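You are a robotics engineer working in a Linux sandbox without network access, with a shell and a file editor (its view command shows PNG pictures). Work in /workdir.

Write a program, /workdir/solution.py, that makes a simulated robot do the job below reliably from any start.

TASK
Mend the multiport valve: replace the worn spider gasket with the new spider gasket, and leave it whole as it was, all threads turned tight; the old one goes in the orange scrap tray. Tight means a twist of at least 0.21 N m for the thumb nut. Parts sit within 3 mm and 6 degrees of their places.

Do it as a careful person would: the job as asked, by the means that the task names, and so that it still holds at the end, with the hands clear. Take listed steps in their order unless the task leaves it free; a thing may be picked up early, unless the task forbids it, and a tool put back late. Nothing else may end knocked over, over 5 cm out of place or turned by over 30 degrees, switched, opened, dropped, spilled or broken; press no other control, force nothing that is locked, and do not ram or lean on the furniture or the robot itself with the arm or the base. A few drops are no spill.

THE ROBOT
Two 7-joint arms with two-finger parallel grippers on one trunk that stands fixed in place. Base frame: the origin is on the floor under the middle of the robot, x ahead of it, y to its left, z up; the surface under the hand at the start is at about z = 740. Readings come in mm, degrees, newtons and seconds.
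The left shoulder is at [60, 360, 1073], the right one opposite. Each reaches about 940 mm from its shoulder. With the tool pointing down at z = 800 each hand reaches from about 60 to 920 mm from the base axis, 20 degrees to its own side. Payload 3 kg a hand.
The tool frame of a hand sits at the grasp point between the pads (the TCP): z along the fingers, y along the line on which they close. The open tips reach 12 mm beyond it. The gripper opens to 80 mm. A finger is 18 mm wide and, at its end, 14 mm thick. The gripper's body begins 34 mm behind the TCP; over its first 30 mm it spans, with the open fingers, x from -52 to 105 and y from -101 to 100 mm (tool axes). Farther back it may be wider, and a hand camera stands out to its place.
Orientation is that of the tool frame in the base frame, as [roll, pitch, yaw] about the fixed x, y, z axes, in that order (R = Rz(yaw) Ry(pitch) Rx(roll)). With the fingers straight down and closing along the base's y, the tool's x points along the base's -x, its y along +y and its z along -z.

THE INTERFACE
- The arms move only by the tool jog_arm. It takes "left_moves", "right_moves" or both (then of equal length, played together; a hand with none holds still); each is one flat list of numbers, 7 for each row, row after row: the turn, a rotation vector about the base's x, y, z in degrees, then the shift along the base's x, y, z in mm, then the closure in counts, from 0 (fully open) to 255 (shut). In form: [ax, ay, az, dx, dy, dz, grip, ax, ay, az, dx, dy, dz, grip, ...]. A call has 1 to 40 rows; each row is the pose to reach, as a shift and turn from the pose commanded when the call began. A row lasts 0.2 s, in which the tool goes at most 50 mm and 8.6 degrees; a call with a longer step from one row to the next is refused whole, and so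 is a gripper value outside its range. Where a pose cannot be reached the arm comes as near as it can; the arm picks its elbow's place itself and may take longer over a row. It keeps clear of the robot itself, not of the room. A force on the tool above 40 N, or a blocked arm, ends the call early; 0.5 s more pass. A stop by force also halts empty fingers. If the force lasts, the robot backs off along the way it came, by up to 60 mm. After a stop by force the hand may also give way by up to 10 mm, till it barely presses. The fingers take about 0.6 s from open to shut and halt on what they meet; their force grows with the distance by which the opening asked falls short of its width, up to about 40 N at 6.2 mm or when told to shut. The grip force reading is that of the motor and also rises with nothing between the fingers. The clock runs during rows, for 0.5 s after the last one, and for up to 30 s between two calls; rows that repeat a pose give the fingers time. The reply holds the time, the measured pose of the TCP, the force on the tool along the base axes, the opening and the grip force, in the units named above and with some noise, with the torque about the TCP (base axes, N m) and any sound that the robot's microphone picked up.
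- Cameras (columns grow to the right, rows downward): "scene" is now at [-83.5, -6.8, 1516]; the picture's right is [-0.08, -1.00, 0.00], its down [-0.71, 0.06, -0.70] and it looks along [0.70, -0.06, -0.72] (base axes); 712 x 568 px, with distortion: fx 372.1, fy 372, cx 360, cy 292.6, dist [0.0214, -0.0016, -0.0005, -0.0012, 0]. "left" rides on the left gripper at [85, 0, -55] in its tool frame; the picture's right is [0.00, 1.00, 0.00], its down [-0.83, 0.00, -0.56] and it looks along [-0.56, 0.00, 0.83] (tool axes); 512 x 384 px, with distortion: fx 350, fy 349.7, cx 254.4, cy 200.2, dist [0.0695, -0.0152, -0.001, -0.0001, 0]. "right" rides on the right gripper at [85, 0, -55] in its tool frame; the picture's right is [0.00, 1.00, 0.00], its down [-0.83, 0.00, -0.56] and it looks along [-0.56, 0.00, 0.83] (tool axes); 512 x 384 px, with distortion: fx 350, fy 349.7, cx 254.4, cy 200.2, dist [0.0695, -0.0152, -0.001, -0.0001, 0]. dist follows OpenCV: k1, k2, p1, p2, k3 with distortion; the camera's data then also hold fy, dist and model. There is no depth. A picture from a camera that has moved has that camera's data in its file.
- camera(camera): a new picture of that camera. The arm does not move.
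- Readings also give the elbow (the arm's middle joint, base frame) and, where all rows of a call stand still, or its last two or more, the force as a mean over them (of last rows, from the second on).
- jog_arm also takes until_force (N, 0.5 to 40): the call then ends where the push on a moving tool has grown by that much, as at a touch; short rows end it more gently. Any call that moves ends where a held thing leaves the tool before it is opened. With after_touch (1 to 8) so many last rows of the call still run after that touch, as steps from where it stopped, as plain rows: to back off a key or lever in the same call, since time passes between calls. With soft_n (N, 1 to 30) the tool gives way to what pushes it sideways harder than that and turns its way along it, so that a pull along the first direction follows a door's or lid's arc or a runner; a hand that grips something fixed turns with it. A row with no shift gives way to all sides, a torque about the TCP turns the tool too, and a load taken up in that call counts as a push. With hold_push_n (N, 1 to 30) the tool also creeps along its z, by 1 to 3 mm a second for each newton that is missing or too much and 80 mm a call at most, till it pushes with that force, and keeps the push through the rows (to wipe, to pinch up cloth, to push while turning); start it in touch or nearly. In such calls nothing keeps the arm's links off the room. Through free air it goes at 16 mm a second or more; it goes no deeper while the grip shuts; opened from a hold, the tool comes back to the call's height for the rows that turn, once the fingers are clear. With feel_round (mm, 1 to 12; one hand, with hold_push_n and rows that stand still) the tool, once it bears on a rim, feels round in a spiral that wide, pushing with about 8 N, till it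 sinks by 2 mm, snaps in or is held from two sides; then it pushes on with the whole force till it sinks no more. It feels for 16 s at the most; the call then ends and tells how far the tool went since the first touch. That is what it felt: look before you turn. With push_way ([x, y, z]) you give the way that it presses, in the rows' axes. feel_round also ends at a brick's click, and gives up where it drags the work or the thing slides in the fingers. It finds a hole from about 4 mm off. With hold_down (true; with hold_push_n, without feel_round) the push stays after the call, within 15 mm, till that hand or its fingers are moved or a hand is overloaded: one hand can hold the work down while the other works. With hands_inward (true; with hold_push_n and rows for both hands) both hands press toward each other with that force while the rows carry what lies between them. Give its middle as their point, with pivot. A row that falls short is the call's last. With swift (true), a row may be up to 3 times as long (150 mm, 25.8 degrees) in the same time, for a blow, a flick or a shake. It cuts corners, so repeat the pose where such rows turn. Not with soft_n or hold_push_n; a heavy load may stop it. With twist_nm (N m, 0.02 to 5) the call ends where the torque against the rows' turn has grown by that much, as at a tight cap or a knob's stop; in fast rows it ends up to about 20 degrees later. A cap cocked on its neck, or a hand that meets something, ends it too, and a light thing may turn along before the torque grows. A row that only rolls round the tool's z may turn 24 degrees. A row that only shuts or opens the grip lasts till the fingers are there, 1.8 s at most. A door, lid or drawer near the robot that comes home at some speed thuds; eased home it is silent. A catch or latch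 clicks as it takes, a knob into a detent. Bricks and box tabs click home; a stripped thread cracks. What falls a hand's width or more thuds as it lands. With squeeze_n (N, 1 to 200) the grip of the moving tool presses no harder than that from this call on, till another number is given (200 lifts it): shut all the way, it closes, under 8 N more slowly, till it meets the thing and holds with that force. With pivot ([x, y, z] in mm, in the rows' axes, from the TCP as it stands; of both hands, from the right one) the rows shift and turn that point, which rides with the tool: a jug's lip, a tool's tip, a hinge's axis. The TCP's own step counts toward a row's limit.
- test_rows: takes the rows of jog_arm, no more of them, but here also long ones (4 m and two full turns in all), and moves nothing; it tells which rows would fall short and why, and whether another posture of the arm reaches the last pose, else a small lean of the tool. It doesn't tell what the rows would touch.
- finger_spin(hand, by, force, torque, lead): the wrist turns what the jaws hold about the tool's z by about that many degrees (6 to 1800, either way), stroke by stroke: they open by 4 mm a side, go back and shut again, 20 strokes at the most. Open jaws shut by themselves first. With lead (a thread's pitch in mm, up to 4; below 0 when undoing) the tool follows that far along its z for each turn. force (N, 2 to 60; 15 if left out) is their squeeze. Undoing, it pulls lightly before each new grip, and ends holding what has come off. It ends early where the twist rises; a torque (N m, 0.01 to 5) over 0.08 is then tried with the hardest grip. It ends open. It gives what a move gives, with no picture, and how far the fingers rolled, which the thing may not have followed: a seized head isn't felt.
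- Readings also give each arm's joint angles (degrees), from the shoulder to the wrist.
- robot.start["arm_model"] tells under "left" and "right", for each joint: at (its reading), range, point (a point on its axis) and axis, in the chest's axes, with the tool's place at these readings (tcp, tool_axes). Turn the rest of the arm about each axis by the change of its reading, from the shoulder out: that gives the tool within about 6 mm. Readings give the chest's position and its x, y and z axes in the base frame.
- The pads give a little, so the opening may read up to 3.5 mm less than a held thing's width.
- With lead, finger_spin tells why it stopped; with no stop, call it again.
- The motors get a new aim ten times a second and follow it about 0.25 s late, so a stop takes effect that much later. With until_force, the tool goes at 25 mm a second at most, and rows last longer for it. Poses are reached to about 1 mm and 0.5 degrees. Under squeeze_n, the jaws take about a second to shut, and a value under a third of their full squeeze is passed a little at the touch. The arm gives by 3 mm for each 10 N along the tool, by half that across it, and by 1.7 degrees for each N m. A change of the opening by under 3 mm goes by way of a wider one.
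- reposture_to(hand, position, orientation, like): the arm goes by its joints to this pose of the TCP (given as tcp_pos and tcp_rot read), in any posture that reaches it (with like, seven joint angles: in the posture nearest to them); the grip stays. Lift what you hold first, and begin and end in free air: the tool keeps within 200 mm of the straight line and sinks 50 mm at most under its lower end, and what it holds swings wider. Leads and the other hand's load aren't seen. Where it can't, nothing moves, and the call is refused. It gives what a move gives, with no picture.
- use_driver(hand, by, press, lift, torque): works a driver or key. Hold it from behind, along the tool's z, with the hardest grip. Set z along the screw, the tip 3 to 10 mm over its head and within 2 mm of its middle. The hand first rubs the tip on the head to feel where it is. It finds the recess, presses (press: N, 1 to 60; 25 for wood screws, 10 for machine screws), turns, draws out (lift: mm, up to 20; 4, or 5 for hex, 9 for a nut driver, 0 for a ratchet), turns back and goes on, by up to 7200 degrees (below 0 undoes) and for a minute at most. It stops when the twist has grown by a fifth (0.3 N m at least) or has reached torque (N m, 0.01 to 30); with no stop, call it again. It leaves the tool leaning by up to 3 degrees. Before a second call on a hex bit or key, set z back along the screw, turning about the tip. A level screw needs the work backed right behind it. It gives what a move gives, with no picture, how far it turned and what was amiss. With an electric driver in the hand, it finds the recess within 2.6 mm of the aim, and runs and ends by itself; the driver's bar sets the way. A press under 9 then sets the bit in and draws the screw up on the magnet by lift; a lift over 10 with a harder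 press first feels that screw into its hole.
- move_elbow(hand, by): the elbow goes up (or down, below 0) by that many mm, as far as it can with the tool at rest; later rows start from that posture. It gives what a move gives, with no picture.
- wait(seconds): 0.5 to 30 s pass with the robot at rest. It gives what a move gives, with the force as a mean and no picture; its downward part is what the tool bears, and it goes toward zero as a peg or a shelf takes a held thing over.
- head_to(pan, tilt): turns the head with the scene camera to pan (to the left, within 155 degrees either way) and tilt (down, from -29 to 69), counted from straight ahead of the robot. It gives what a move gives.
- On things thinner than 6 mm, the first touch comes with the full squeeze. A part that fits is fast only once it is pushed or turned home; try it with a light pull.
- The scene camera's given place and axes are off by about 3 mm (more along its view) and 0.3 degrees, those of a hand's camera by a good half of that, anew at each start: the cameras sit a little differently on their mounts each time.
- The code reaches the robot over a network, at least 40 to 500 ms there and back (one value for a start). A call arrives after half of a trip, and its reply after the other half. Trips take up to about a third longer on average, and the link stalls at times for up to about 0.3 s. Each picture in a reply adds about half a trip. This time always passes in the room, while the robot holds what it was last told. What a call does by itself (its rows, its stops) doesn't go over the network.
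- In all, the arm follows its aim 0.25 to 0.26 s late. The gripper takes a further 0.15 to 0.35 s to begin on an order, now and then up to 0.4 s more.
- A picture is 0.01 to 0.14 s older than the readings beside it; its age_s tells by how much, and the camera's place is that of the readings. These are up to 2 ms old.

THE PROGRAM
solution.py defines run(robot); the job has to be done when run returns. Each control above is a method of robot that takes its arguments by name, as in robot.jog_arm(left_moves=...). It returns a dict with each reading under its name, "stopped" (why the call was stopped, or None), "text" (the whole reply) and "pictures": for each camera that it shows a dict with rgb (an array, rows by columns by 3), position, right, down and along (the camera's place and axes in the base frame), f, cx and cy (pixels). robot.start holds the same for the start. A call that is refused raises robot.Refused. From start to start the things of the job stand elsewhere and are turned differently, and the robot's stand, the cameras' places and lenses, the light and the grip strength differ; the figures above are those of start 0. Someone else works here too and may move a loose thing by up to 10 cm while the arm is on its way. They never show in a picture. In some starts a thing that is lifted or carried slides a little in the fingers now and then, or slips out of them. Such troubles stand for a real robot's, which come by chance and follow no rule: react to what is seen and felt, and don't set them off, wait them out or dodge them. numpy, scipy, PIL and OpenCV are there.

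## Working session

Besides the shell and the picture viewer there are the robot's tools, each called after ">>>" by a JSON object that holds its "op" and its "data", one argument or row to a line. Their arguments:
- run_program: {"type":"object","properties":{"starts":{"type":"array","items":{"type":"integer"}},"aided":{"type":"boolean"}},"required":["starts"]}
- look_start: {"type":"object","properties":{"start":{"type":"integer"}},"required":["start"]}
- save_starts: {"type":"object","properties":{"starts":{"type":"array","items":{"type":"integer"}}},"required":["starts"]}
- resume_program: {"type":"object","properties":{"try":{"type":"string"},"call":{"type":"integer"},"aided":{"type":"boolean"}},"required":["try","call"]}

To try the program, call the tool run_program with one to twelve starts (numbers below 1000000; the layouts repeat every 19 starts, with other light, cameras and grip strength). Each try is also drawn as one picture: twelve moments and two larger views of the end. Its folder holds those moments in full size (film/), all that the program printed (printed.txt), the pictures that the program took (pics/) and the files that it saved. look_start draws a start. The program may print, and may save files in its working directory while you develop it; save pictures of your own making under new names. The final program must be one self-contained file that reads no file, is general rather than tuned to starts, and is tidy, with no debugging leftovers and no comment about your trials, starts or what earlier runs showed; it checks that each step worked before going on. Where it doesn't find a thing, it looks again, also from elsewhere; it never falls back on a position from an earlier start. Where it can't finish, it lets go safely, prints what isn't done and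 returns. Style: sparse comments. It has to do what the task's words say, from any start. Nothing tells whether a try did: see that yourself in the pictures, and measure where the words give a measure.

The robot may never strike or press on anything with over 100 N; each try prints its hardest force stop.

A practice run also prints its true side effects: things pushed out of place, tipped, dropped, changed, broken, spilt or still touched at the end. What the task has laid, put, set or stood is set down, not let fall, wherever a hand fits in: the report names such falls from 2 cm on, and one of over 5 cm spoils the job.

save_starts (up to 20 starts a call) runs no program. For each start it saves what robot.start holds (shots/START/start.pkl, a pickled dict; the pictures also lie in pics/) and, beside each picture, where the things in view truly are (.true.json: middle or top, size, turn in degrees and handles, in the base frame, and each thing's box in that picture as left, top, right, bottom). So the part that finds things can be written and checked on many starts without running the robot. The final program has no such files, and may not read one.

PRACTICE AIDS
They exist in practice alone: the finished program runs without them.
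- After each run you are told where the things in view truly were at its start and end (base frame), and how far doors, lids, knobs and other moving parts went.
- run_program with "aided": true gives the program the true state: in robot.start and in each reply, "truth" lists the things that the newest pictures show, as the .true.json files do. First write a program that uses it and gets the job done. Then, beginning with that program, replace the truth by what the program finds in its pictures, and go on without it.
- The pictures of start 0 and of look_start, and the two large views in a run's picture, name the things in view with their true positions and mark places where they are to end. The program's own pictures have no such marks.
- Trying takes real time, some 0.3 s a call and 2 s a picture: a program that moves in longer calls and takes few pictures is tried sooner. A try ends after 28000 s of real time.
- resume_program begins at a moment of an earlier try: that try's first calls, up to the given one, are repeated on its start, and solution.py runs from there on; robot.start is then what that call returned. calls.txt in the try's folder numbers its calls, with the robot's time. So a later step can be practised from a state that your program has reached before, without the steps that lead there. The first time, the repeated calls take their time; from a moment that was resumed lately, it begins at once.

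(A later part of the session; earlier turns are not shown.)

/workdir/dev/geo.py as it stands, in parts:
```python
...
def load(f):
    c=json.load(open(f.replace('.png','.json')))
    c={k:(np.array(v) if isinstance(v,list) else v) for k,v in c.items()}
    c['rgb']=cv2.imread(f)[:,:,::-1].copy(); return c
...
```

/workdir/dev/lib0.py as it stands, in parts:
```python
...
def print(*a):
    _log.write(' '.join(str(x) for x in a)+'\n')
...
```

View /workdir/dev/m.png

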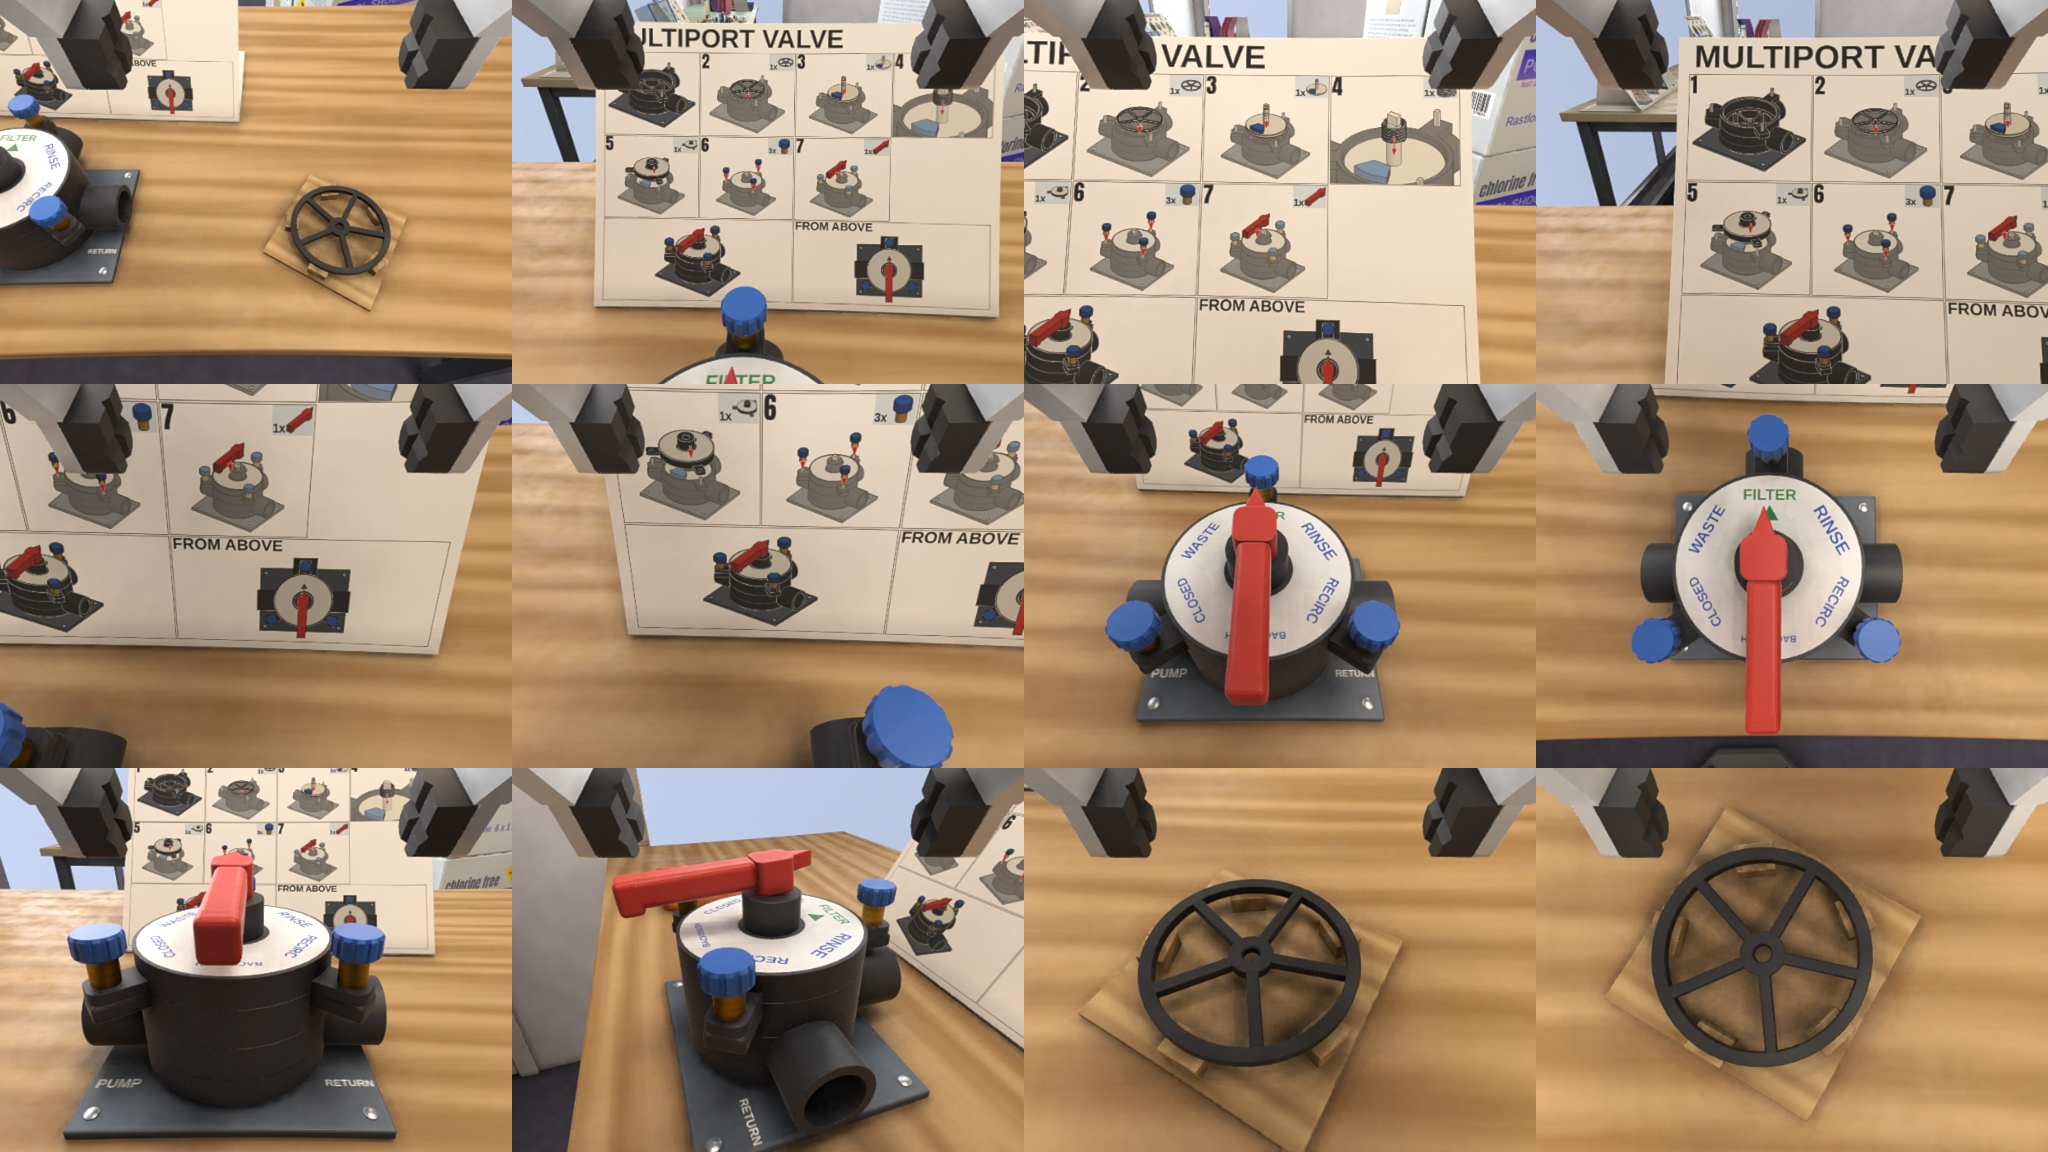

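```bash
cd /workdir; grep -h '##' runs/013_start*/log.txt | cut -c1-260; echo; cut -c1-200 runs/012_start0/log.txt | grep -v '^r go' | head -80; python3 - <<'E'
import json,glob
for s in range(19):
    t={o['name']:o for o in json.load(open(glob.glob(f'/workdir/shots/{s}/pics/*scene.true.json')[0]))['things']}
    print(s,t['valve cover']['centre'][0]-16,t['valve cover']['centre'][1],t.get('new spider gasket',{}).get('centre'),t.get('new spider gasket',{}).get('yaw'))
E
```

```text
## grip 39.5 [-90.0]
## loosened [-30.0]
## spin 0.1 [-96.0] ['fingers rolled: 64.0', 'strokes: 3', 'stopped: the twist at the wrist rose to the torque asked for']
## spin 0.21 [-104.0] ['fingers rolled: 1.0', 'strokes: 2', 'stopped: the twist at the wrist rose to the torque asked for']
## spin 0.3 [-112.0] ['fingers rolled: 1.0', 'strokes: 2', 'stopped: the twist at the wrist rose to the torque asked for']
## spin 0.4 [-116.0] ['fingers rolled: 1.0', 'strokes: 2', 'stopped: the twist at the wrist rose to the torque asked for']
## spin 0.55 [-124.0] ['head pan, tilt: [-4.8, 45.7]', 'fingers rolled: 120.0', 'strokes: 2']
## forced 2 [-126.0] [np.float64(0.37), 0.3, 0.03, 0.3, 0.01]
## forced 8 [-126.0] [np.float64(0.51), 0.45, 0.17, 0.07, 0.24]
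## forced 20 [-127.0] [np.float64(0.51), 0.18, 0.36, 0.09, 0.14]
## twist 3 0.15 [-37.0] turned 61 [-98.0] [np.float64(-0.06), -0.05, -0.03, -0.09, -0.04]
## twist 3 0.3 [3.0] turned 110 [-107.0] [np.float64(-0.04), -0.02, -0.07, -0.12, 0.14]
## twist 10 0.3 [-7.0] turned 105 [-109.0] [np.float64(-0.22), -0.18, -0.18, -0.16, -0.15]
## twist 20 0.15 [-8.0] turned 96 [-101.0] [np.float64(-0.08), -0.03, -0.06, -0.07, -0.02]
## grip 32.8 [-90.0]
## loosened [-30.0]
## spin 0.1 [-101.0] ['fingers rolled: 63.0', 'strokes: 3', 'stopped: the twist at the wrist rose to the torque asked for']
## spin 0.21 [-106.0] ['fingers rolled: 2.0', 'strokes: 2', 'stopped: the twist at the wrist rose to the torque asked for']
## spin 0.3 [-115.0] ['fingers rolled: 1.0', 'strokes: 2', 'stopped: the twist at the wrist rose to the torque asked for']
## spin 0.4 [-122.0] ['fingers rolled: 21.0', 'strokes: 2', 'stopped: the twist at the wrist rose to the torque asked for']
## spin 0.55 [-124.0] ['fingers rolled: 1.0', 'strokes: 2', 'stopped: the twist at the wrist rose to the torque asked for']
## forced 2 [-126.0] [np.float64(0.5), 0.06, 0.2, 0.4, -0.05]
## forced 8 [-126.0] [np.float64(0.63), 0.07, 0.21, 0.28, 0.13]
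## forced 20 [-127.0] [np.float64(0.61), 0.4, 0.18, -0.08, 0.0]
## twist 3 0.15 [-36.0] turned 63 [-99.0] [np.float64(-0.11), -0.07, 0.03, -0.04, 0.02]
## twist 3 0.3 [1.0] turned 108 [-107.0] [np.float64(-0.06), -0.09, 0.13, 0.04, 0.04]
## twist 10 0.3 [-7.0] turned 102 [-108.0] [np.float64(-0.17), -0.02, 0.03, 0.01, -0.04]
## twist 20 0.15 [-8.0] turned 98 [-103.0] [np.float64(0.07), 0.1, 0.09, -0.06, 0.1]
## grip 44.1 [-90.0]
## loosened [-30.0]
## spin 0.1 [-103.0] ['fingers rolled: 63.0', 'strokes: 3', 'stopped: the twist at the wrist rose to the torque asked for']
## spin 0.21 [-110.0] ['fingers rolled: 1.0', 'strokes: 2', 'stopped: the twist at the wrist rose to the torque asked for']
## spin 0.3 [-109.0] ['fingers rolled: 1.0', 'strokes: 2', 'stopped: the twist at the wrist rose to the torque asked for']
## spin 0.4 [-114.0] ['fingers rolled: 1.0', 'strokes: 2', 'stopped: the twist at the wrist rose to the torque asked for']
## spin 0.55 [-123.0] ['fingers rolled: 1.0', 'strokes: 2', 'stopped: the twist at the wrist rose to the torque asked for']
## forced 2 [-125.0] [np.float64(0.37), 0.12, 0.08, 0.24, 0.07]
## forced 8 [-126.0] [np.float64(0.4), 0.33, 0.15, 0.11, 0.05]
## forced 20 [-126.0] [np.float64(0.59), 0.33, 0.24, 0.0, 0.24]
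## twist 3 0.15 [-36.0] turned 63 [-99.0] [np.float64(-0.1), -0.03, -0.01, -0.05, -0.01]
## twist 3 0.3 [2.0] turned 108 [-108.0] [np.float64(0.01), -0.05, 0.03, 0.05, 0.03]
## twist 10 0.3 [-7.0] turned 104 [-108.0] [np.float64(-0.11), -0.08, -0.12, -0.13, -0.14]
## twist 20 0.15 [-8.0] turned 99 [-104.0] [np.float64(0.01), -0.08, -0.14, -0.02, 0.03]
## grip 40.8 [-90.0]
## loosened [-30.0]
## spin 0.1 [-96.0] ['fingers rolled: 63.0', 'strokes: 3', 'stopped: the twist at the wrist rose to the torque asked for']
## spin 0.21 [-110.0] ['fingers rolled: 2.0', 'strokes: 2', 'stopped: the twist at the wrist rose to the torque asked for']
## spin 0.3 [-119.0] ['fingers rolled: 22.0', 'strokes: 2', 'stopped: the twist at the wrist rose to the torque asked for']
## spin 0.4 [-121.0] ['fingers rolled: 1.0', 'strokes: 2', 'stopped: the twist at the wrist rose to the torque asked for']
## spin 0.55 [-124.0] ['fingers rolled: 1.0', 'strokes: 2', 'stopped: the twist at the wrist rose to the torque asked for']
## forced 2 [-126.0] [np.float64(0.46), 0.33, 0.12, 0.28, 0.18]
## forced 8 [-126.0] [np.float64(0.5), 0.39, 0.23, 0.36, 0.07]
## forced 20 [-127.0] [np.float64(0.59), 0.33, 0.1, 0.25, 0.27]
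## twist 3 0.15 [-36.0] turned 62 [-99.0] [np.float64(-0.1), -0.04, -0.06, 0.0, -0.03]
## twist 3 0.3 [2.0] turned 108 [-107.0] [np.float64(-0.17), 0.04, 0.1, 0.13, 0.1]
## twist 10 0.3 [-7.0] turned 104 [-109.0] [np.float64(-0.12), -0.2, 0.15, 0.05, 0.04]
## twist 20 0.15 [-9.0] turned 96 [-102.0] [np.float64(0.06), -0.08, -0.07, -0.03, 0.0]

r grip t 692.9 p [627.2, -185.5, 867.0] r [-179.9, -0.2, 19.7] F [-0.1, 1.5, 0.4] M [-0.02, 0.0, 0.04] w 29.0 g 40.2 j7 -159.9
     >> stopped in row 8 (right hand): the torque grew by the amount asked; the commanded pose is now the measured one
yaw 125.00034906549595
   T thumb nut [570.0, -600.0, 757.0] yaw -85.0 tilt 0 [740.0, 774.0]
   T thumb nut [620.0, -648.0, 757.0] yaw -105.0 tilt 0 [740.0, 774.0]
   T thumb nut [627.0, -185.0, 853.0] yaw -56.0 tilt 0 [836.0, 870.0]
yaw 122.0 Mz 0.02
yaw 119.0 Mz 0.11
yaw 116.0 Mz 0.19
yaw 113.0 Mz 0.24
yaw 110.0 Mz 0.22
yaw 107.0 Mz 0.33
yaw 104.0 Mz 0.18
yaw 101.0 Mz 0.22
yaw 98.0 Mz 0.04
yaw 95.0 Mz 0.04
yaw 92.0 Mz 0.08
yaw 89.0 Mz 0.4
yaw 86.0 Mz 0.32
yaw 83.0 Mz 0.64
   T thumb nut [570.0, -600.0, 757.0] yaw -85.0 tilt 0 [740.0, 774.0]
   T thumb nut [620.0, -648.0, 757.0] yaw -105.0 tilt 0 [740.0, 774.0]
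   T thumb nut [627.0, -185.0, 853.0] yaw -78.0 tilt 0 [836.0, 870.0]
r grip t 717.2 p [627.2, -185.6, 866.7] r [179.8, -0.2, -95.9] F [0.5, 0.0, -1.2] M [0.0, 0.02, 0.02] w 41.4 g 0.0 j7 -55.4
   T thumb nut [570.0, -600.0, 757.0] yaw -85.0 tilt 0 [740.0, 774.0]
   T thumb nut [620.0, -648.0, 757.0] yaw -105.0 tilt 0 [740.0, 774.0]
   T thumb nut [627.0, -185.0, 853.0] yaw -78.0 tilt 0 [836.0, 870.0]
r grip t 719.7 p [627.3, -185.6, 867.2] r [-179.9, -0.1, -59.5] F [1.5, 0.9, 0.5] M [-0.33, 0.31, -0.14] w 28.4 g 40.1 j7 -88.7
yaw 119.5 Mz -0.07
yaw 119.0 Mz -0.02
yaw 118.5 Mz -0.08
yaw 118.0 Mz 0.06
yaw 117.5 Mz 0.07
yaw 117.0 Mz 0.2
yaw 116.5 Mz 0.11
yaw 116.0 Mz 0.25
yaw 115.5 Mz 0.18
yaw 115.0 Mz 0.21
yaw 114.5 Mz 0.23
yaw 114.0 Mz 0.23
r grip t 739.2 p [627.3, -185.5, 866.7] r [-180.0, -0.1, -65.1] F [-0.2, 0.0, -0.6] M [-0.01, 0.0, -0.02] w 41.1 g 0.0 j7 -83.5
   T thumb nut [570.0, -600.0, 757.0] yaw -85.0 tilt 0 [740.0, 774.0]
   T thumb nut [620.0, -648.0, 757.0] yaw -105.0 tilt 0 [740.0, 774.0]
   T thumb nut [627.0, -185.0, 853.0] yaw -79.0 tilt 0 [836.0, 870.0]
r grip t 741.4 p [627.2, -185.4, 866.7] r [-180.0, -0.1, -59.6] F [2.0, 1.2, -0.7] M [-0.07, 0.08, 0.11] w 28.3 g 40.3 j7 -88.5
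     >> stopped in row 4 (right hand): the torque grew by the amount asked; the commanded pose is now the measured one
yaw 118.0 Mz -0.05
r grip t 746.1 p [627.2, -185.4, 866.7] r [180.0, -0.1, -61.8] F [0.6, -0.2, 0.0] M [0.01, -0.02, 0.01] w 41.4 g 0.0 j7 -86.6
   T thumb nut [570.0, -600.0, 757.0] yaw -85.0 tilt 0 [740.0, 774.0]
   T thumb nut [620.0, -648.0, 757.0] yaw -105.0 tilt 0 [740.0, 774.0]
   T thumb nut [627.0, -185.0, 853.0] yaw -79.0 tilt 0 [836.0, 870.0]
r  t 758.3 p [627.7, -185.3, 866.7] r [-179.9, -0.1, -63.5] F [0.1, -0.5, 0.5] M [0.01, 0.01, 0.0] w 43.9 g 0.1 j7 -85.1
     >> fingers rolled: 1.0 | strokes: 2 | stopped: the twist at the wrist rose to the torque asked for
   T thumb nut [570.0, -600.0, 757.0] yaw -85.0 tilt 0 [740.0, 774.0]
   T thumb nut [620.0, -648.0, 757.0] yaw -105.0 tilt 0 [740.0, 774.0]
   T thumb nut [627.0, -185.0, 853.0] yaw -79.0 tilt 0 [836.0, 870.0]
0 680.0 -110.0 [660.0, -496.0, 763.0] -120.0
1 680.0 -60.0 [686.0, -444.0, 763.0] -90.0
2 730.0 -110.0 [840.0, -533.0, 763.0] -65.0
3 680.0 -110.0 [662.0, -486.0, 763.0] -82.0
4 780.0 -110.0 [814.0, -385.0, 763.0] -103.0
5 781.0 40.0 [797.0, -276.0, 763.0] -82.0
6 681.0 40.0 [837.0, -289.0, 763.0] -104.0
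7 731.0 40.0 [688.0, -323.0, 763.0] -115.0
8 680.0 -10.0 [737.0, -301.0, 763.0] -76.0
9 730.0 -110.0 [811.0, -410.0, 763.0] -78.0
10 680.0 -110.0 [744.0, -554.0, 763.0] -77.0
11 680.0 -60.0 [767.0, -448.0, 763.0] -60.0
12 780.0 -60.0 [783.0, -326.0, 763.0] -80.0
13 780.0 -110.0 [837.0, -473.0, 763.0] -122.0
14 680.0 -160.0 [781.0, -551.0, 763.0] -54.0
15 730.0 -110.0 [761.0, -419.0, 763.0] -96.0
16 730.0 -110.0 [778.0, -493.0, 763.0] -72.0
17 681.0 40.0 [753.0, -397.0, 763.0] -123.0
18 680.0 -60.0 [663.0, -371.0, 763.0] -82.0
```

```bash
cd /workdir; sed -n '34,200p' runs/015_start12/log.txt | cut -c1-220; cat runs/015_start12/printed.txt | tail -20
```

```text
#30 43.2 jog right_m=8 p[720.3 -160.1 1026.3] r[-180.0 10.2 -122.5] F[0.1 0.4 -0.3] Mz0.0 w80.1 g0.1 j7 -43.0
#31 43.2 cam camera=right
#32 45.3 jog right_m=6 p[784.6 -104.9 985.1] r[179.9 -0.1 -87.7] F[-0.6 -0.4 0.1] Mz-0.01 w80.1 g0.0 j7 -68.6
#33 45.3 cam camera=right
#34 48.6 jog right_m=12 p[781.4 -60.9 948.8] r[-179.9 -0.2 179.6] F[0.3 -0.5 0.9] Mz0.02 w44.9 g0.0 j7 22.9
#35 48.6 cam camera=right
#36 50.3 jog right_m=4 p[781.1 -61.1 892.1] r[-179.9 -0.2 179.9] F[0.5 0.2 -0.3] Mz-0.02 w44.9 g0.1 j7 22.6
#37 52.1 jog right_m=1 p[781.4 -60.9 892.1] r[180.0 -0.1 179.9] F[1.2 0.6 0.9] Mz-0.01 w25.5 g45.2 j7 22.6
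#38 52.1 cam camera=right
   T valve handle [744.0, -61.0, 888.0] yaw -90.0 tilt 3 [872.0, 904.0]
#39 53.8 jog right_m=4 p[781.8 -60.2 945.9] r[180.0 -0.1 179.9] F[0.6 -1.2 -0.4] Mz0.0 w25.5 g44.9 j7 22.7
#40 53.8 cam camera=right
   T valve handle [744.0, -60.0, 942.0] yaw -90.0 tilt 3 [926.0, 957.0]
#41 55.3 jog right_m=3 p[781.4 -60.8 915.7] r[180.0 -0.1 179.9] F[0.2 0.4 -0.5] Mz0.0 w25.5 g44.1 j7 22.7
#42 55.3 cam camera=right
   T valve handle [744.0, -61.0, 912.0] yaw -90.0 tilt 3 [896.0, 927.0]
#43 59.3 jog right_m=15,until_f=5 p[781.4 -60.8 891.8] r[180.0 -0.1 179.9] F[0.9 -0.3 -0.3] Mz0.01 w25.5 g44.9 j7 22.7
     >> stopped in row 15 (right hand): the force on the tool changed by as much as was asked; the commanded pose now lies on the row's line, as far along as the tool got
#44 59.3 cam camera=right
   T valve handle [744.0, -61.0, 888.0] yaw -90.0 tilt 3 [872.0, 903.0]
#45 60.6 jog right_m=1 p[781.4 -60.8 891.9] r[180.0 -0.1 179.9] F[-1.1 -0.5 -0.9] Mz0.0 w44.6 g0.0 j7 22.7
#46 61.6 jog right_m=2 p[780.7 -58.6 949.4] r[180.0 -0.1 179.9] F[-0.2 0.2 0.1] Mz0.0 w44.6 g0.1 j7 22.8
#47 61.6 cam camera=right
   T valve handle [744.0, -61.0, 888.0] yaw -90.0 tilt 3 [872.0, 903.0]
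#48 62.7 jog right_m=1 p[780.9 -58.9 949.0] r[180.0 -0.1 179.9] F[0.7 -0.1 -1.1] Mz0.03 w44.6 g0.0 j7 22.8
#49 62.7 cam camera=right
#50 64.4 jog right_m=4 p[779.9 -60.1 891.2] r[180.0 -0.1 179.9] F[0.2 -0.3 1.1] Mz-0.01 w44.6 g0.0 j7 22.8
#51 66.2 jog right_m=1 p[780.0 -60.1 891.3] r[180.0 -0.1 179.9] F[0.1 0.7 0.0] Mz0.01 w25.2 g45.5 j7 22.8
#52 66.2 cam camera=right
   T valve handle [744.0, -60.0, 888.0] yaw -90.0 tilt 3 [872.0, 903.0]
#53 67.9 jog right_m=4 p[779.9 -59.7 944.6] r[-180.0 0.0 179.9] F[0.2 -1.1 0.6] Mz-0.02 w25.2 g45.4 j7 22.8
#54 67.9 cam camera=right
   T valve handle [744.0, -60.0, 941.0] yaw -90.0 tilt 3 [925.0, 957.0]
#55 69.9 jog right_m=5 p[678.8 -228.9 944.6] r[179.9 0.1 179.9] F[-1.4 0.7 -1.2] Mz0.01 w25.2 g45.3 j7 11.4
#56 69.9 cam camera=right
   T valve handle [643.0, -230.0, 941.0] yaw -90.0 tilt 3 [925.0, 957.0]
#57 71.2 jog right_m=2 p[759.0 -223.7 945.9] r[-180.0 0.1 179.9] F[0.7 0.6 0.8] Mz-0.03 w25.2 g44.6 j7 10.5
#58 71.2 cam camera=right
   T valve handle [722.0, -223.0, 941.0] yaw -90.0 tilt 3 [925.0, 957.0]
#59 73.7 jog right_m=8 p[660.6 -274.9 944.1] r[180.0 0.1 -120.3] F[-0.2 0.6 -0.5] Mz-0.03 w25.2 g44.9 j7 -49.6
#60 75.5 jog right_m=6 p[661.7 -275.4 783.2] r[-179.9 0.1 -120.4] F[-0.6 0.5 -0.1] Mz-0.03 w25.2 g44.9 j7 -47.4
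#61 78.3 jog right_m=12,until_f=4 p[660.0 -274.5 759.6] r[-180.0 0.1 -119.9] F[0.2 -0.1 -0.1] Mz-0.01 w25.2 g45.2 j7 -47.4
     >> stopped in row 10 (right hand): the force on the tool changed by as much as was asked; the commanded pose now lies on the row's line, as far along as the tool got
#62 78.3 cam camera=right
   T valve handle [642.0, -306.0, 756.0] yaw -30.0 tilt 3 [740.0, 772.0]
#63 79.8 jog right_m=1 p[660.0 -274.7 759.5] r[-180.0 0.1 -119.9] F[0.5 0.0 1.0] Mz-0.02 w44.5 g0.0 j7 -47.4
#64 81.0 jog right_m=2 p[661.0 -274.0 850.0] r[-179.9 0.1 -120.0] F[-1.3 -0.7 0.2] Mz0.01 w44.5 g0.0 j7 -48.3
#65 81.0 cam camera=right
   T valve handle [645.0, -307.0, 752.0] yaw -34.0 tilt 0 [740.0, 764.0]
#66 82.5 jog right_m=3 p[660.6 -275.7 959.6] r[-180.0 0.1 -119.9] F[0.1 0.0 -0.7] Mz-0.02 w44.5 g0.0 j7 -50.0
#67 84.4 jog right_m=5 p[719.2 -59.1 980.8] r[-180.0 0.2 -160.0] F[-0.2 0.1 0.0] Mz0.0 w40.5 g0.0 j7 6.7
#68 86.7 jog right_m=8 p[720.0 -59.9 980.3] r[179.9 -0.2 20.4] F[0.0 1.0 -0.1] Mz0.0 w40.5 g0.2 j7 -163.3
#69 88.1 jog right_m=4 p[833.8 -73.8 946.0] r[-179.9 -29.9 20.0] F[-0.3 0.1 0.5] Mz-0.03 w40.5 g0.0 j7 -159.5
#70 88.1 cam camera=right
#71 90.0 jog right_m=5 p[872.5 -59.9 867.2] r[-179.9 -30.0 20.0] F[0.2 1.5 -0.7] Mz0.0 w40.5 g0.1 j7 -163.1
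#72 90.0 cam camera=right
#73 test_rows {'stopped': None, 'text': 'right hand would fall short: row 12, 13, 14, 15, 16, 17, 18 (row 12: the arm is stretched; short by 1.0 mm and 5.0 degrees; no clear posture reaches the last pose from here)', 'ri
#74 test_rows {'stopped': None, 'text': 'right hand would fall short: row 10, 11, 12, 13, 14, 15, 16, 17, 18 (row 10: joint 2, 7 at its end (1 is at the shoulder); short by 1.0 mm and 6.0 degrees; no clear posture reache
#75 test_rows {'stopped': None, 'text': 'right hand would fall short: row 13, 14, 15, 16, 17, 18 (row 13: the arm is stretched; short by 2.0 mm and 5.0 degrees; no clear posture reaches the last pose from here)', 'right 
#76 test_rows {'stopped': None, 'text': 'right hand would fall short: row 10, 11, 12, 13, 14, 15, 16, 17, 18 (row 10: joint 2, 7 at its end (1 is at the shoulder); short by 0.0 mm and 6.0 degrees; no clear posture reache
#77 92.3 jog right_m=4 p[872.2 -60.0 867.7] r[-179.6 -29.8 -12.2] F[0.0 1.0 -0.1] Mz0.02 w40.5 g0.1 j7 -125.2
#78 93.6 jog right_m=1 p[871.7 -59.9 867.7] r[-179.7 -29.9 -12.0] F[-0.2 0.7 0.7] Mz0.03 w28.1 g44.8 j7 -125.3
#79 94.9 jog right_m=3 p[871.7 -60.0 867.8] r[-179.6 -29.9 9.8] F[-1.8 -1.3 1.7] Mz0.05 w28.1 g44.8 j7 -149.9
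#80 96.1 jog right_m=3 p[871.7 -60.1 867.9] r[-179.7 -30.0 31.8] F[1.1 -3.1 0.4] Mz0.01 w28.1 g45.5 j7 -180.1
#81 97.4 jog right_m=1 p[871.7 -60.0 867.8] r[-179.6 -30.0 31.7] F[0.1 0.6 -1.0] Mz0.05 w41.3 g0.0 j7 -180.0
#82 97.4 cam camera=right
   T thumb nut [872.0, -60.0, 853.0] yaw -46.0 tilt 0 [836.0, 870.0]
   T thumb nut [727.0, 15.0, 853.0] yaw -90.0 tilt 0 [836.0, 870.0]
   T thumb nut [727.0, -135.0, 853.0] yaw -90.0 tilt 0 [836.0, 870.0]
#83 99.5 jog right_m=6 p[871.2 -60.4 867.5] r[-179.6 -30.0 -12.1] F[0.3 -0.4 0.0] Mz0.02 w41.3 g0.0 j7 -125.1
#84 100.7 jog right_m=1 p[871.0 -59.8 867.4] r[-179.7 -30.0 -12.0] F[-0.2 0.5 0.3] Mz0.01 w28.5 g44.6 j7 -125.2
#85 102.0 jog right_m=3 p[871.1 -60.1 867.5] r[-179.7 -30.0 10.0] F[-3.8 1.2 1.0] Mz0.02 w28.6 g44.8 j7 -150.0
#86 103.2 jog right_m=3 p[871.2 -60.5 867.2] r[-179.7 -30.1 31.8] F[-0.3 -1.4 -0.1] Mz-0.01 w28.5 g45.1 j7 -180.0
#87 104.5 jog right_m=1 p[871.2 -60.4 867.2] r[-179.7 -30.1 31.7] F[0.4 0.0 -0.9] Mz0.0 w40.3 g0.1 j7 -180.0
#88 104.5 cam camera=right
   T thumb nut [872.0, -60.0, 853.0] yaw -2.0 tilt 0 [836.0, 870.0]
   T thumb nut [727.0, 15.0, 853.0] yaw -90.0 tilt 0 [836.0, 870.0]
   T thumb nut [727.0, -135.0, 853.0] yaw -90.0 tilt 0 [836.0, 870.0]
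#89 106.6 jog right_m=6 p[871.7 -60.5 867.5] r[179.9 -29.9 -12.1] F[0.5 -1.3 0.5] Mz0.0 w40.3 g0.1 j7 -125.4
#90 107.8 jog right_m=1 p[871.4 -60.1 867.6] r[179.8 -29.9 -11.9] F[1.3 0.8 0.3] Mz0.0 w28.4 g45.0 j7 -125.5
#91 109.1 jog right_m=3 p[871.4 -60.3 867.7] r[179.8 -29.8 10.2] F[-2.7 -0.9 0.1] Mz0.03 w28.4 g45.2 j7 -150.2
#92 110.4 jog right_m=3 p[871.5 -60.4 867.8] r[179.9 -30.1 32.2] F[-1.7 1.7 -1.2] Mz0.04 w28.4 g44.9 j7 -180.4
#93 111.6 jog right_m=1 p[871.6 -60.5 867.8] r[179.9 -30.1 32.2] F[0.1 -0.2 -0.6] Mz0.05 w41.5 g0.1 j7 -180.3
#94 111.6 cam camera=right
   T thumb nut [872.0, -60.0, 853.0] yaw 42.0 tilt 0 [836.0, 870.0]
   T thumb nut [727.0, 15.0, 853.0] yaw -90.0 tilt 0 [836.0, 870.0]
   T thumb nut [727.0, -135.0, 853.0] yaw -90.0 tilt 0 [836.0, 870.0]
#95 113.9 jog right_m=6 p[870.9 -60.5 867.1] r[-179.9 -29.9 -11.9] F[0.0 0.6 -0.1] Mz-0.03 w41.5 g0.1 j7 -125.5
#96 123.0 jog right_m=32 p[871.0 -59.9 866.6] r[-179.6 -30.0 -12.3] F[1.0 -0.2 -0.5] Mz-0.02 w38.5 g0.1 j7 -125.2
#97 123.0 cam camera=right
   T thumb nut [872.0, -60.0, 854.0] yaw 131.0 tilt 0 [837.0, 871.0]
   T thumb nut [727.0, 15.0, 853.0] yaw -90.0 tilt 0 [836.0, 870.0]
   T thumb nut [727.0, -135.0, 853.0] yaw -90.0 tilt 0 [836.0, 870.0]
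#98 132.1 jog right_m=32 p[870.7 -59.9 867.3] r[-179.6 -30.0 -12.3] F[0.7 -0.5 -0.2] Mz0.02 w38.4 g0.2 j7 -125.4
#99 132.1 cam camera=right
   T thumb nut [872.0, -60.0, 854.0] yaw -140.0 tilt 0 [837.0, 871.0]
   T thumb nut [727.0, 15.0, 853.0] yaw -90.0 tilt 0 [836.0, 870.0]
   T thumb nut [727.0, -135.0, 853.0] yaw -90.0 tilt 0 [836.0, 870.0]
#100 142.4 jog right_m=32,swift=True p[871.0 -60.8 866.5] r[-179.6 -30.1 -12.4] F[0.3 0.0 1.1] Mz-0.01 w37.5 g0.1 j7 -125.8
#101 142.4 cam camera=right
   T thumb nut [872.0, -60.0, 855.0] yaw 40.0 tilt 0 [838.0, 872.0]
   T thumb nut [727.0, 15.0, 853.0] yaw -90.0 tilt 0 [836.0, 870.0]
   T thumb nut [727.0, -135.0, 853.0] yaw -90.0 tilt 0 [836.0, 870.0]
#102 153.1 jog right_m=32,swift=True p[871.1 -59.7 867.2] r[-179.8 -30.2 -12.0] F[0.0 -0.6 0.5] Mz0.01 w38.5 g0.0 j7 -126.4
#103 153.1 cam camera=right
   T thumb nut [872.0, -60.0, 855.0] yaw -139.0 tilt 0 [838.0, 872.0]
   T thumb nut [727.0, 15.0, 853.0] yaw -90.0 tilt 0 [836.0, 870.0]
   T thumb nut [727.0, -135.0, 853.0] yaw -90.0 tilt 0 [836.0, 870.0]
```

```bash
cd /workdir; python3 - <<'E'
import cv2,numpy as np,glob
fs=[glob.glob(f'/workdir/runs/010_start0/pics/{n:03d}_*.png')[0] for n in (198,219,221,243,247,249)]
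ims=[(255*(cv2.imread(f)[::-1,::-1]/255.)**.5).astype(np.uint8) for f in fs]
ims=[cv2.resize(i,None,fx=1.25,fy=1.25) for i in ims]
cv2.imwrite('dev/m.png',np.vstack([np.hstack(ims[i:i+3]) for i in (0,3)]))
E
```

```text
(no output)
```

View /workdir/dev/m.png

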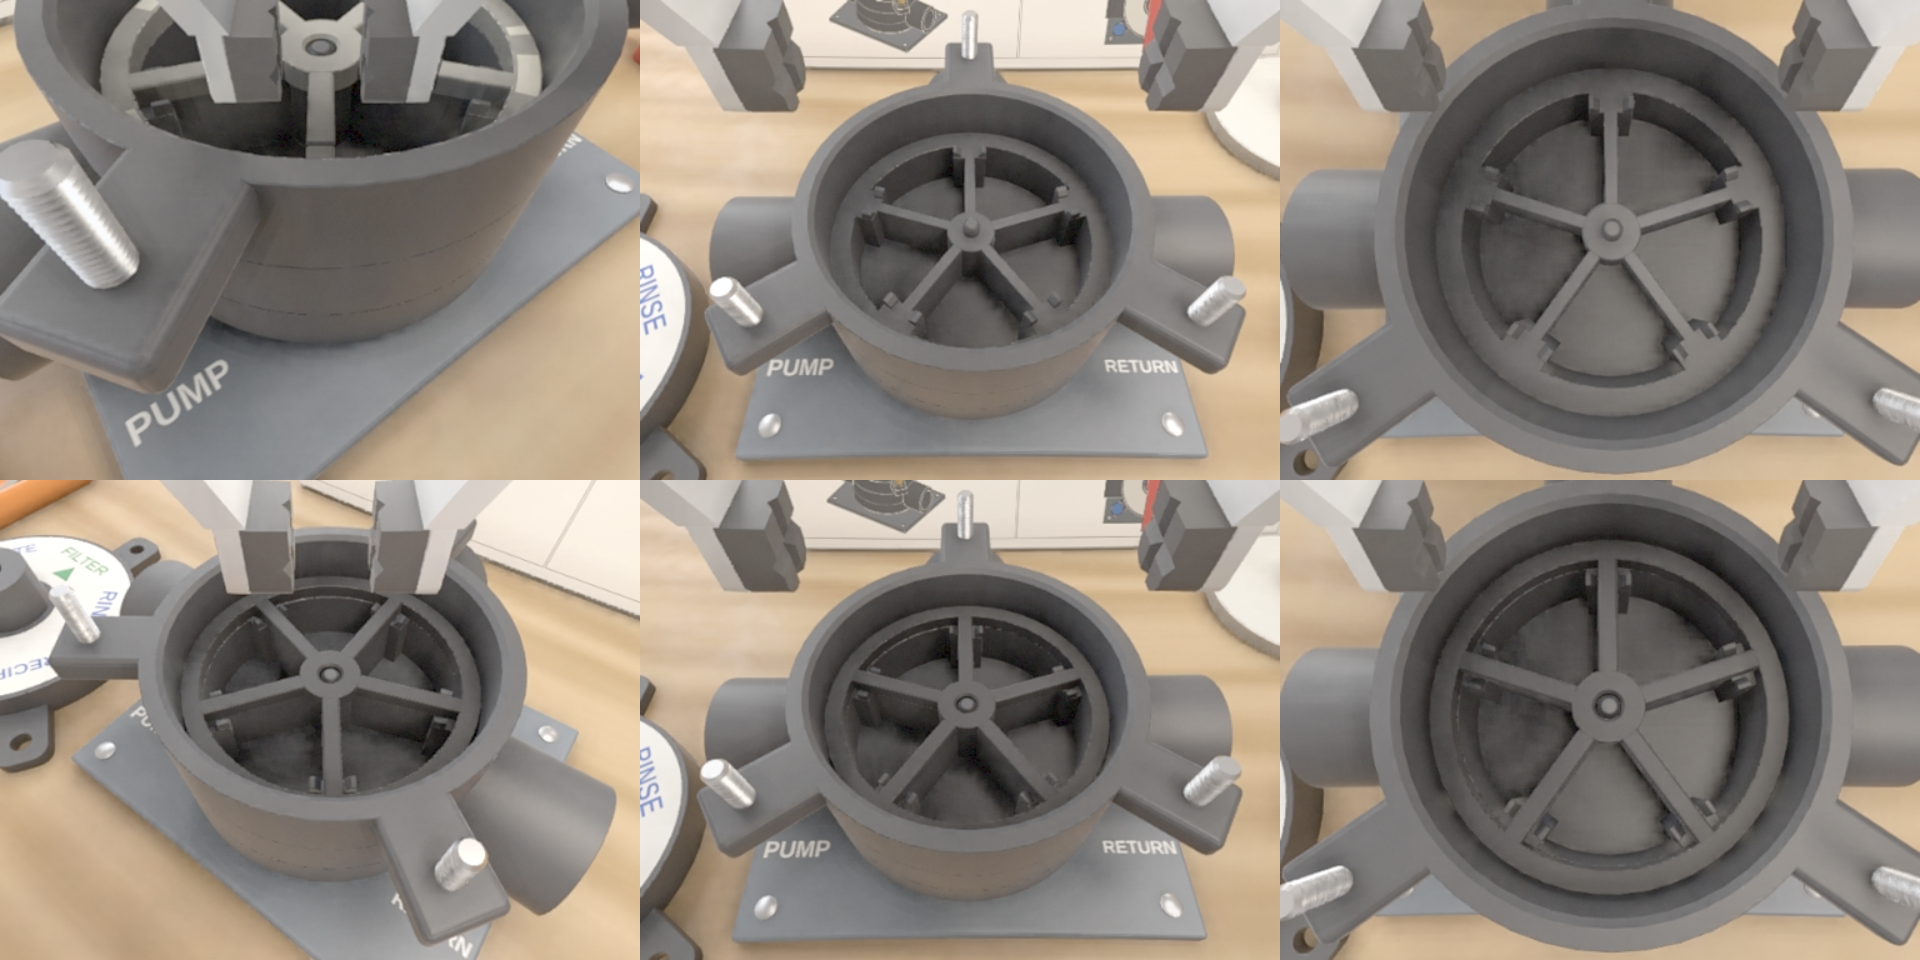

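```bash
cd /workdir; grep -h '>>' runs/*/log.txt | sed 's/[0-9.]\+/N/g' | sort | uniq -c | sort -rn | cut -c1-330 | head -20; grep -h -B1 -A2 'out of reach' runs/01[45]*/log.txt | cut -c1-250 | head -30; python3 - <<'E'
import cv2,numpy as np,glob
ims=[cv2.imread(glob.glob(f'/workdir/shots/{s}/pics/*scene.png')[0])[100:420] for s in range(19)]
ims=[cv2.resize(i,None,fx=.7,fy=.7,interpolation=cv2.INTER_AREA) for i in ims]; ims.append(ims[0]*0)
cv2.imwrite('dev/m.png',np.vstack([np.hstack(ims[i:i+4]) for i in range(0,20,4)]))
E
```

```text
     20      >> fingers rolled: N | strokes: N | stopped: the twist at the wrist rose to the torque asked for
     18      >> stopped in row N (right hand): the torque grew by the amount asked; the commanded pose is now the measured one
     12      >> stopped in row N (right hand): the force on the tool changed by as much as was asked; the commanded pose now lies on the row's line, as far along as the tool got
      7      >> right hand out of reach, approached as far as the arm can: row N (row N: the arm is stretched; short by N mm and N degrees)
      7      >> left hand out of reach, approached as far as the arm can: row N (row N: the arm is stretched; short by N mm and N degrees)
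      5      >> stopped in row N (left hand): the force on the tool changed by as much as was asked; the commanded pose now lies on the row's line, as far along as the tool got
      3      >> left hand out of reach, approached as far as the arm can: row N (row N: joint N, N at its end (N is at the shoulder); short by N mm and N degrees)
      2      >> right hand out of reach, approached as far as the arm can: row N (row N: the arm would meet the other arm; short by N mm and N degrees)
      1      >> stopped in row N (right hand): the force on the tool passed its limit at N N (the readings are from after the stop) (hand on the other arm); the commanded pose is now the measured one
      1      >> fingers rolled: N | strokes: N
#8 13.4 jog left_mo=11 p[748.6 -41.1 987.2] r[-179.8 0.0 -144.6] F[0.2 0.5 -0.2] Mz-0.02 w79.9 g0.0 j7 64.4
     >> left hand out of reach, approached as far as the arm can: row 9 (row 9: the arm is stretched; short by 6.0 mm and 1.0 degrees)
#9 13.4 cam camera=left
#10 15.5 jog left_mo=6 p[664.1 -68.7 1023.8] r[-179.9 10.0 -175.4] F[0.1 0.3 0.2] Mz0.0 w79.9 g0.1 j7 44.6
--
#12 17.5 jog left_mo=7 p[715.4 -65.8 1004.4] r[179.7 -3.2 169.9] F[0.5 -0.2 -1.1] Mz0.03 w79.9 g0.1 j7 23.3
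     >> left hand out of reach, approached as far as the arm can: row 3 (row 3: the arm is stretched; short by 12.0 mm and 4.0 degrees)
#13 17.5 cam camera=left
#14 20.4 jog left_mo=9 p[730.5 44.0 1024.9] r[179.9 10.0 114.7] F[-1.0 0.1 0.9] Mz0.0 w79.9 g0.1 j7 -40.3
--
#16 22.1 jog left_mo=6 p[772.8 -1.6 994.9] r[-180.0 2.5 88.3] F[0.3 0.4 -0.4] Mz-0.01 w79.9 g0.3 j7 -62.8
     >> left hand out of reach, approached as far as the arm can: row 4 (row 4: the arm is stretched; short by 5.0 mm and 2.0 degrees)
#17 22.1 cam camera=left
#18 26.6 jog left_mo=15 p[381.4 479.4 1019.5] r[-179.8 0.0 -179.5] F[-0.1 -0.8 0.1] Mz-0.01 w79.9 g0.1 j7 -17.9
--
#28 40.5 jog right_m=7 p[746.4 -49.6 995.7] r[180.0 -10.9 -169.3] F[-0.5 -0.4 -0.1] Mz0.02 w80.1 g0.0 j7 13.8
     >> right hand out of reach, approached as far as the arm can: row 5 (row 5: the arm is stretched; short by 24.0 mm and 9.0 degrees)
#29 40.5 cam camera=right
#30 43.2 jog right_m=8 p[720.3 -160.1 1026.3] r[-180.0 10.2 -122.5] F[0.1 0.4 -0.3] Mz0.0 w80.1 g0.1 j7 -43.0
--
#14 19.3 jog right_m=7 p[668.5 44.7 989.1] r[-180.0 -16.6 -153.3] F[-0.2 0.0 -0.4] Mz0.02 w79.9 g0.2 j7 8.4
     >> right hand out of reach, approached as far as the arm can: row 6 (row 6: the arm is stretched; short by 24.0 mm and 8.0 degrees)
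#15 19.3 cam camera=right
#16 21.7 jog right_m=8 p[635.3 -66.4 1025.0] r[-179.7 10.0 -111.8] F[-0.5 -1.0 0.2] Mz-0.01 w79.9 g0.0 j7 -44.3
--
#10 17.5 jog right_m=12 p[748.4 41.8 985.3] r[-179.9 0.2 144.9] F[-0.7 0.2 0.1] Mz-0.02 w79.9 g0.1 j7 64.9
     >> right hand out of reach, approached as far as the arm can: row 11 (row 11: the arm is stretched; short by 27.0 mm and 6.0 degrees)
#11 17.5 cam camera=right
#12 19.5 jog right_m=5 p[663.5 52.3 1024.9] r[179.9 10.0 173.9] F[0.2 0.2 0.1] Mz-0.03 w79.9 g0.2 j7 45.0
--
```

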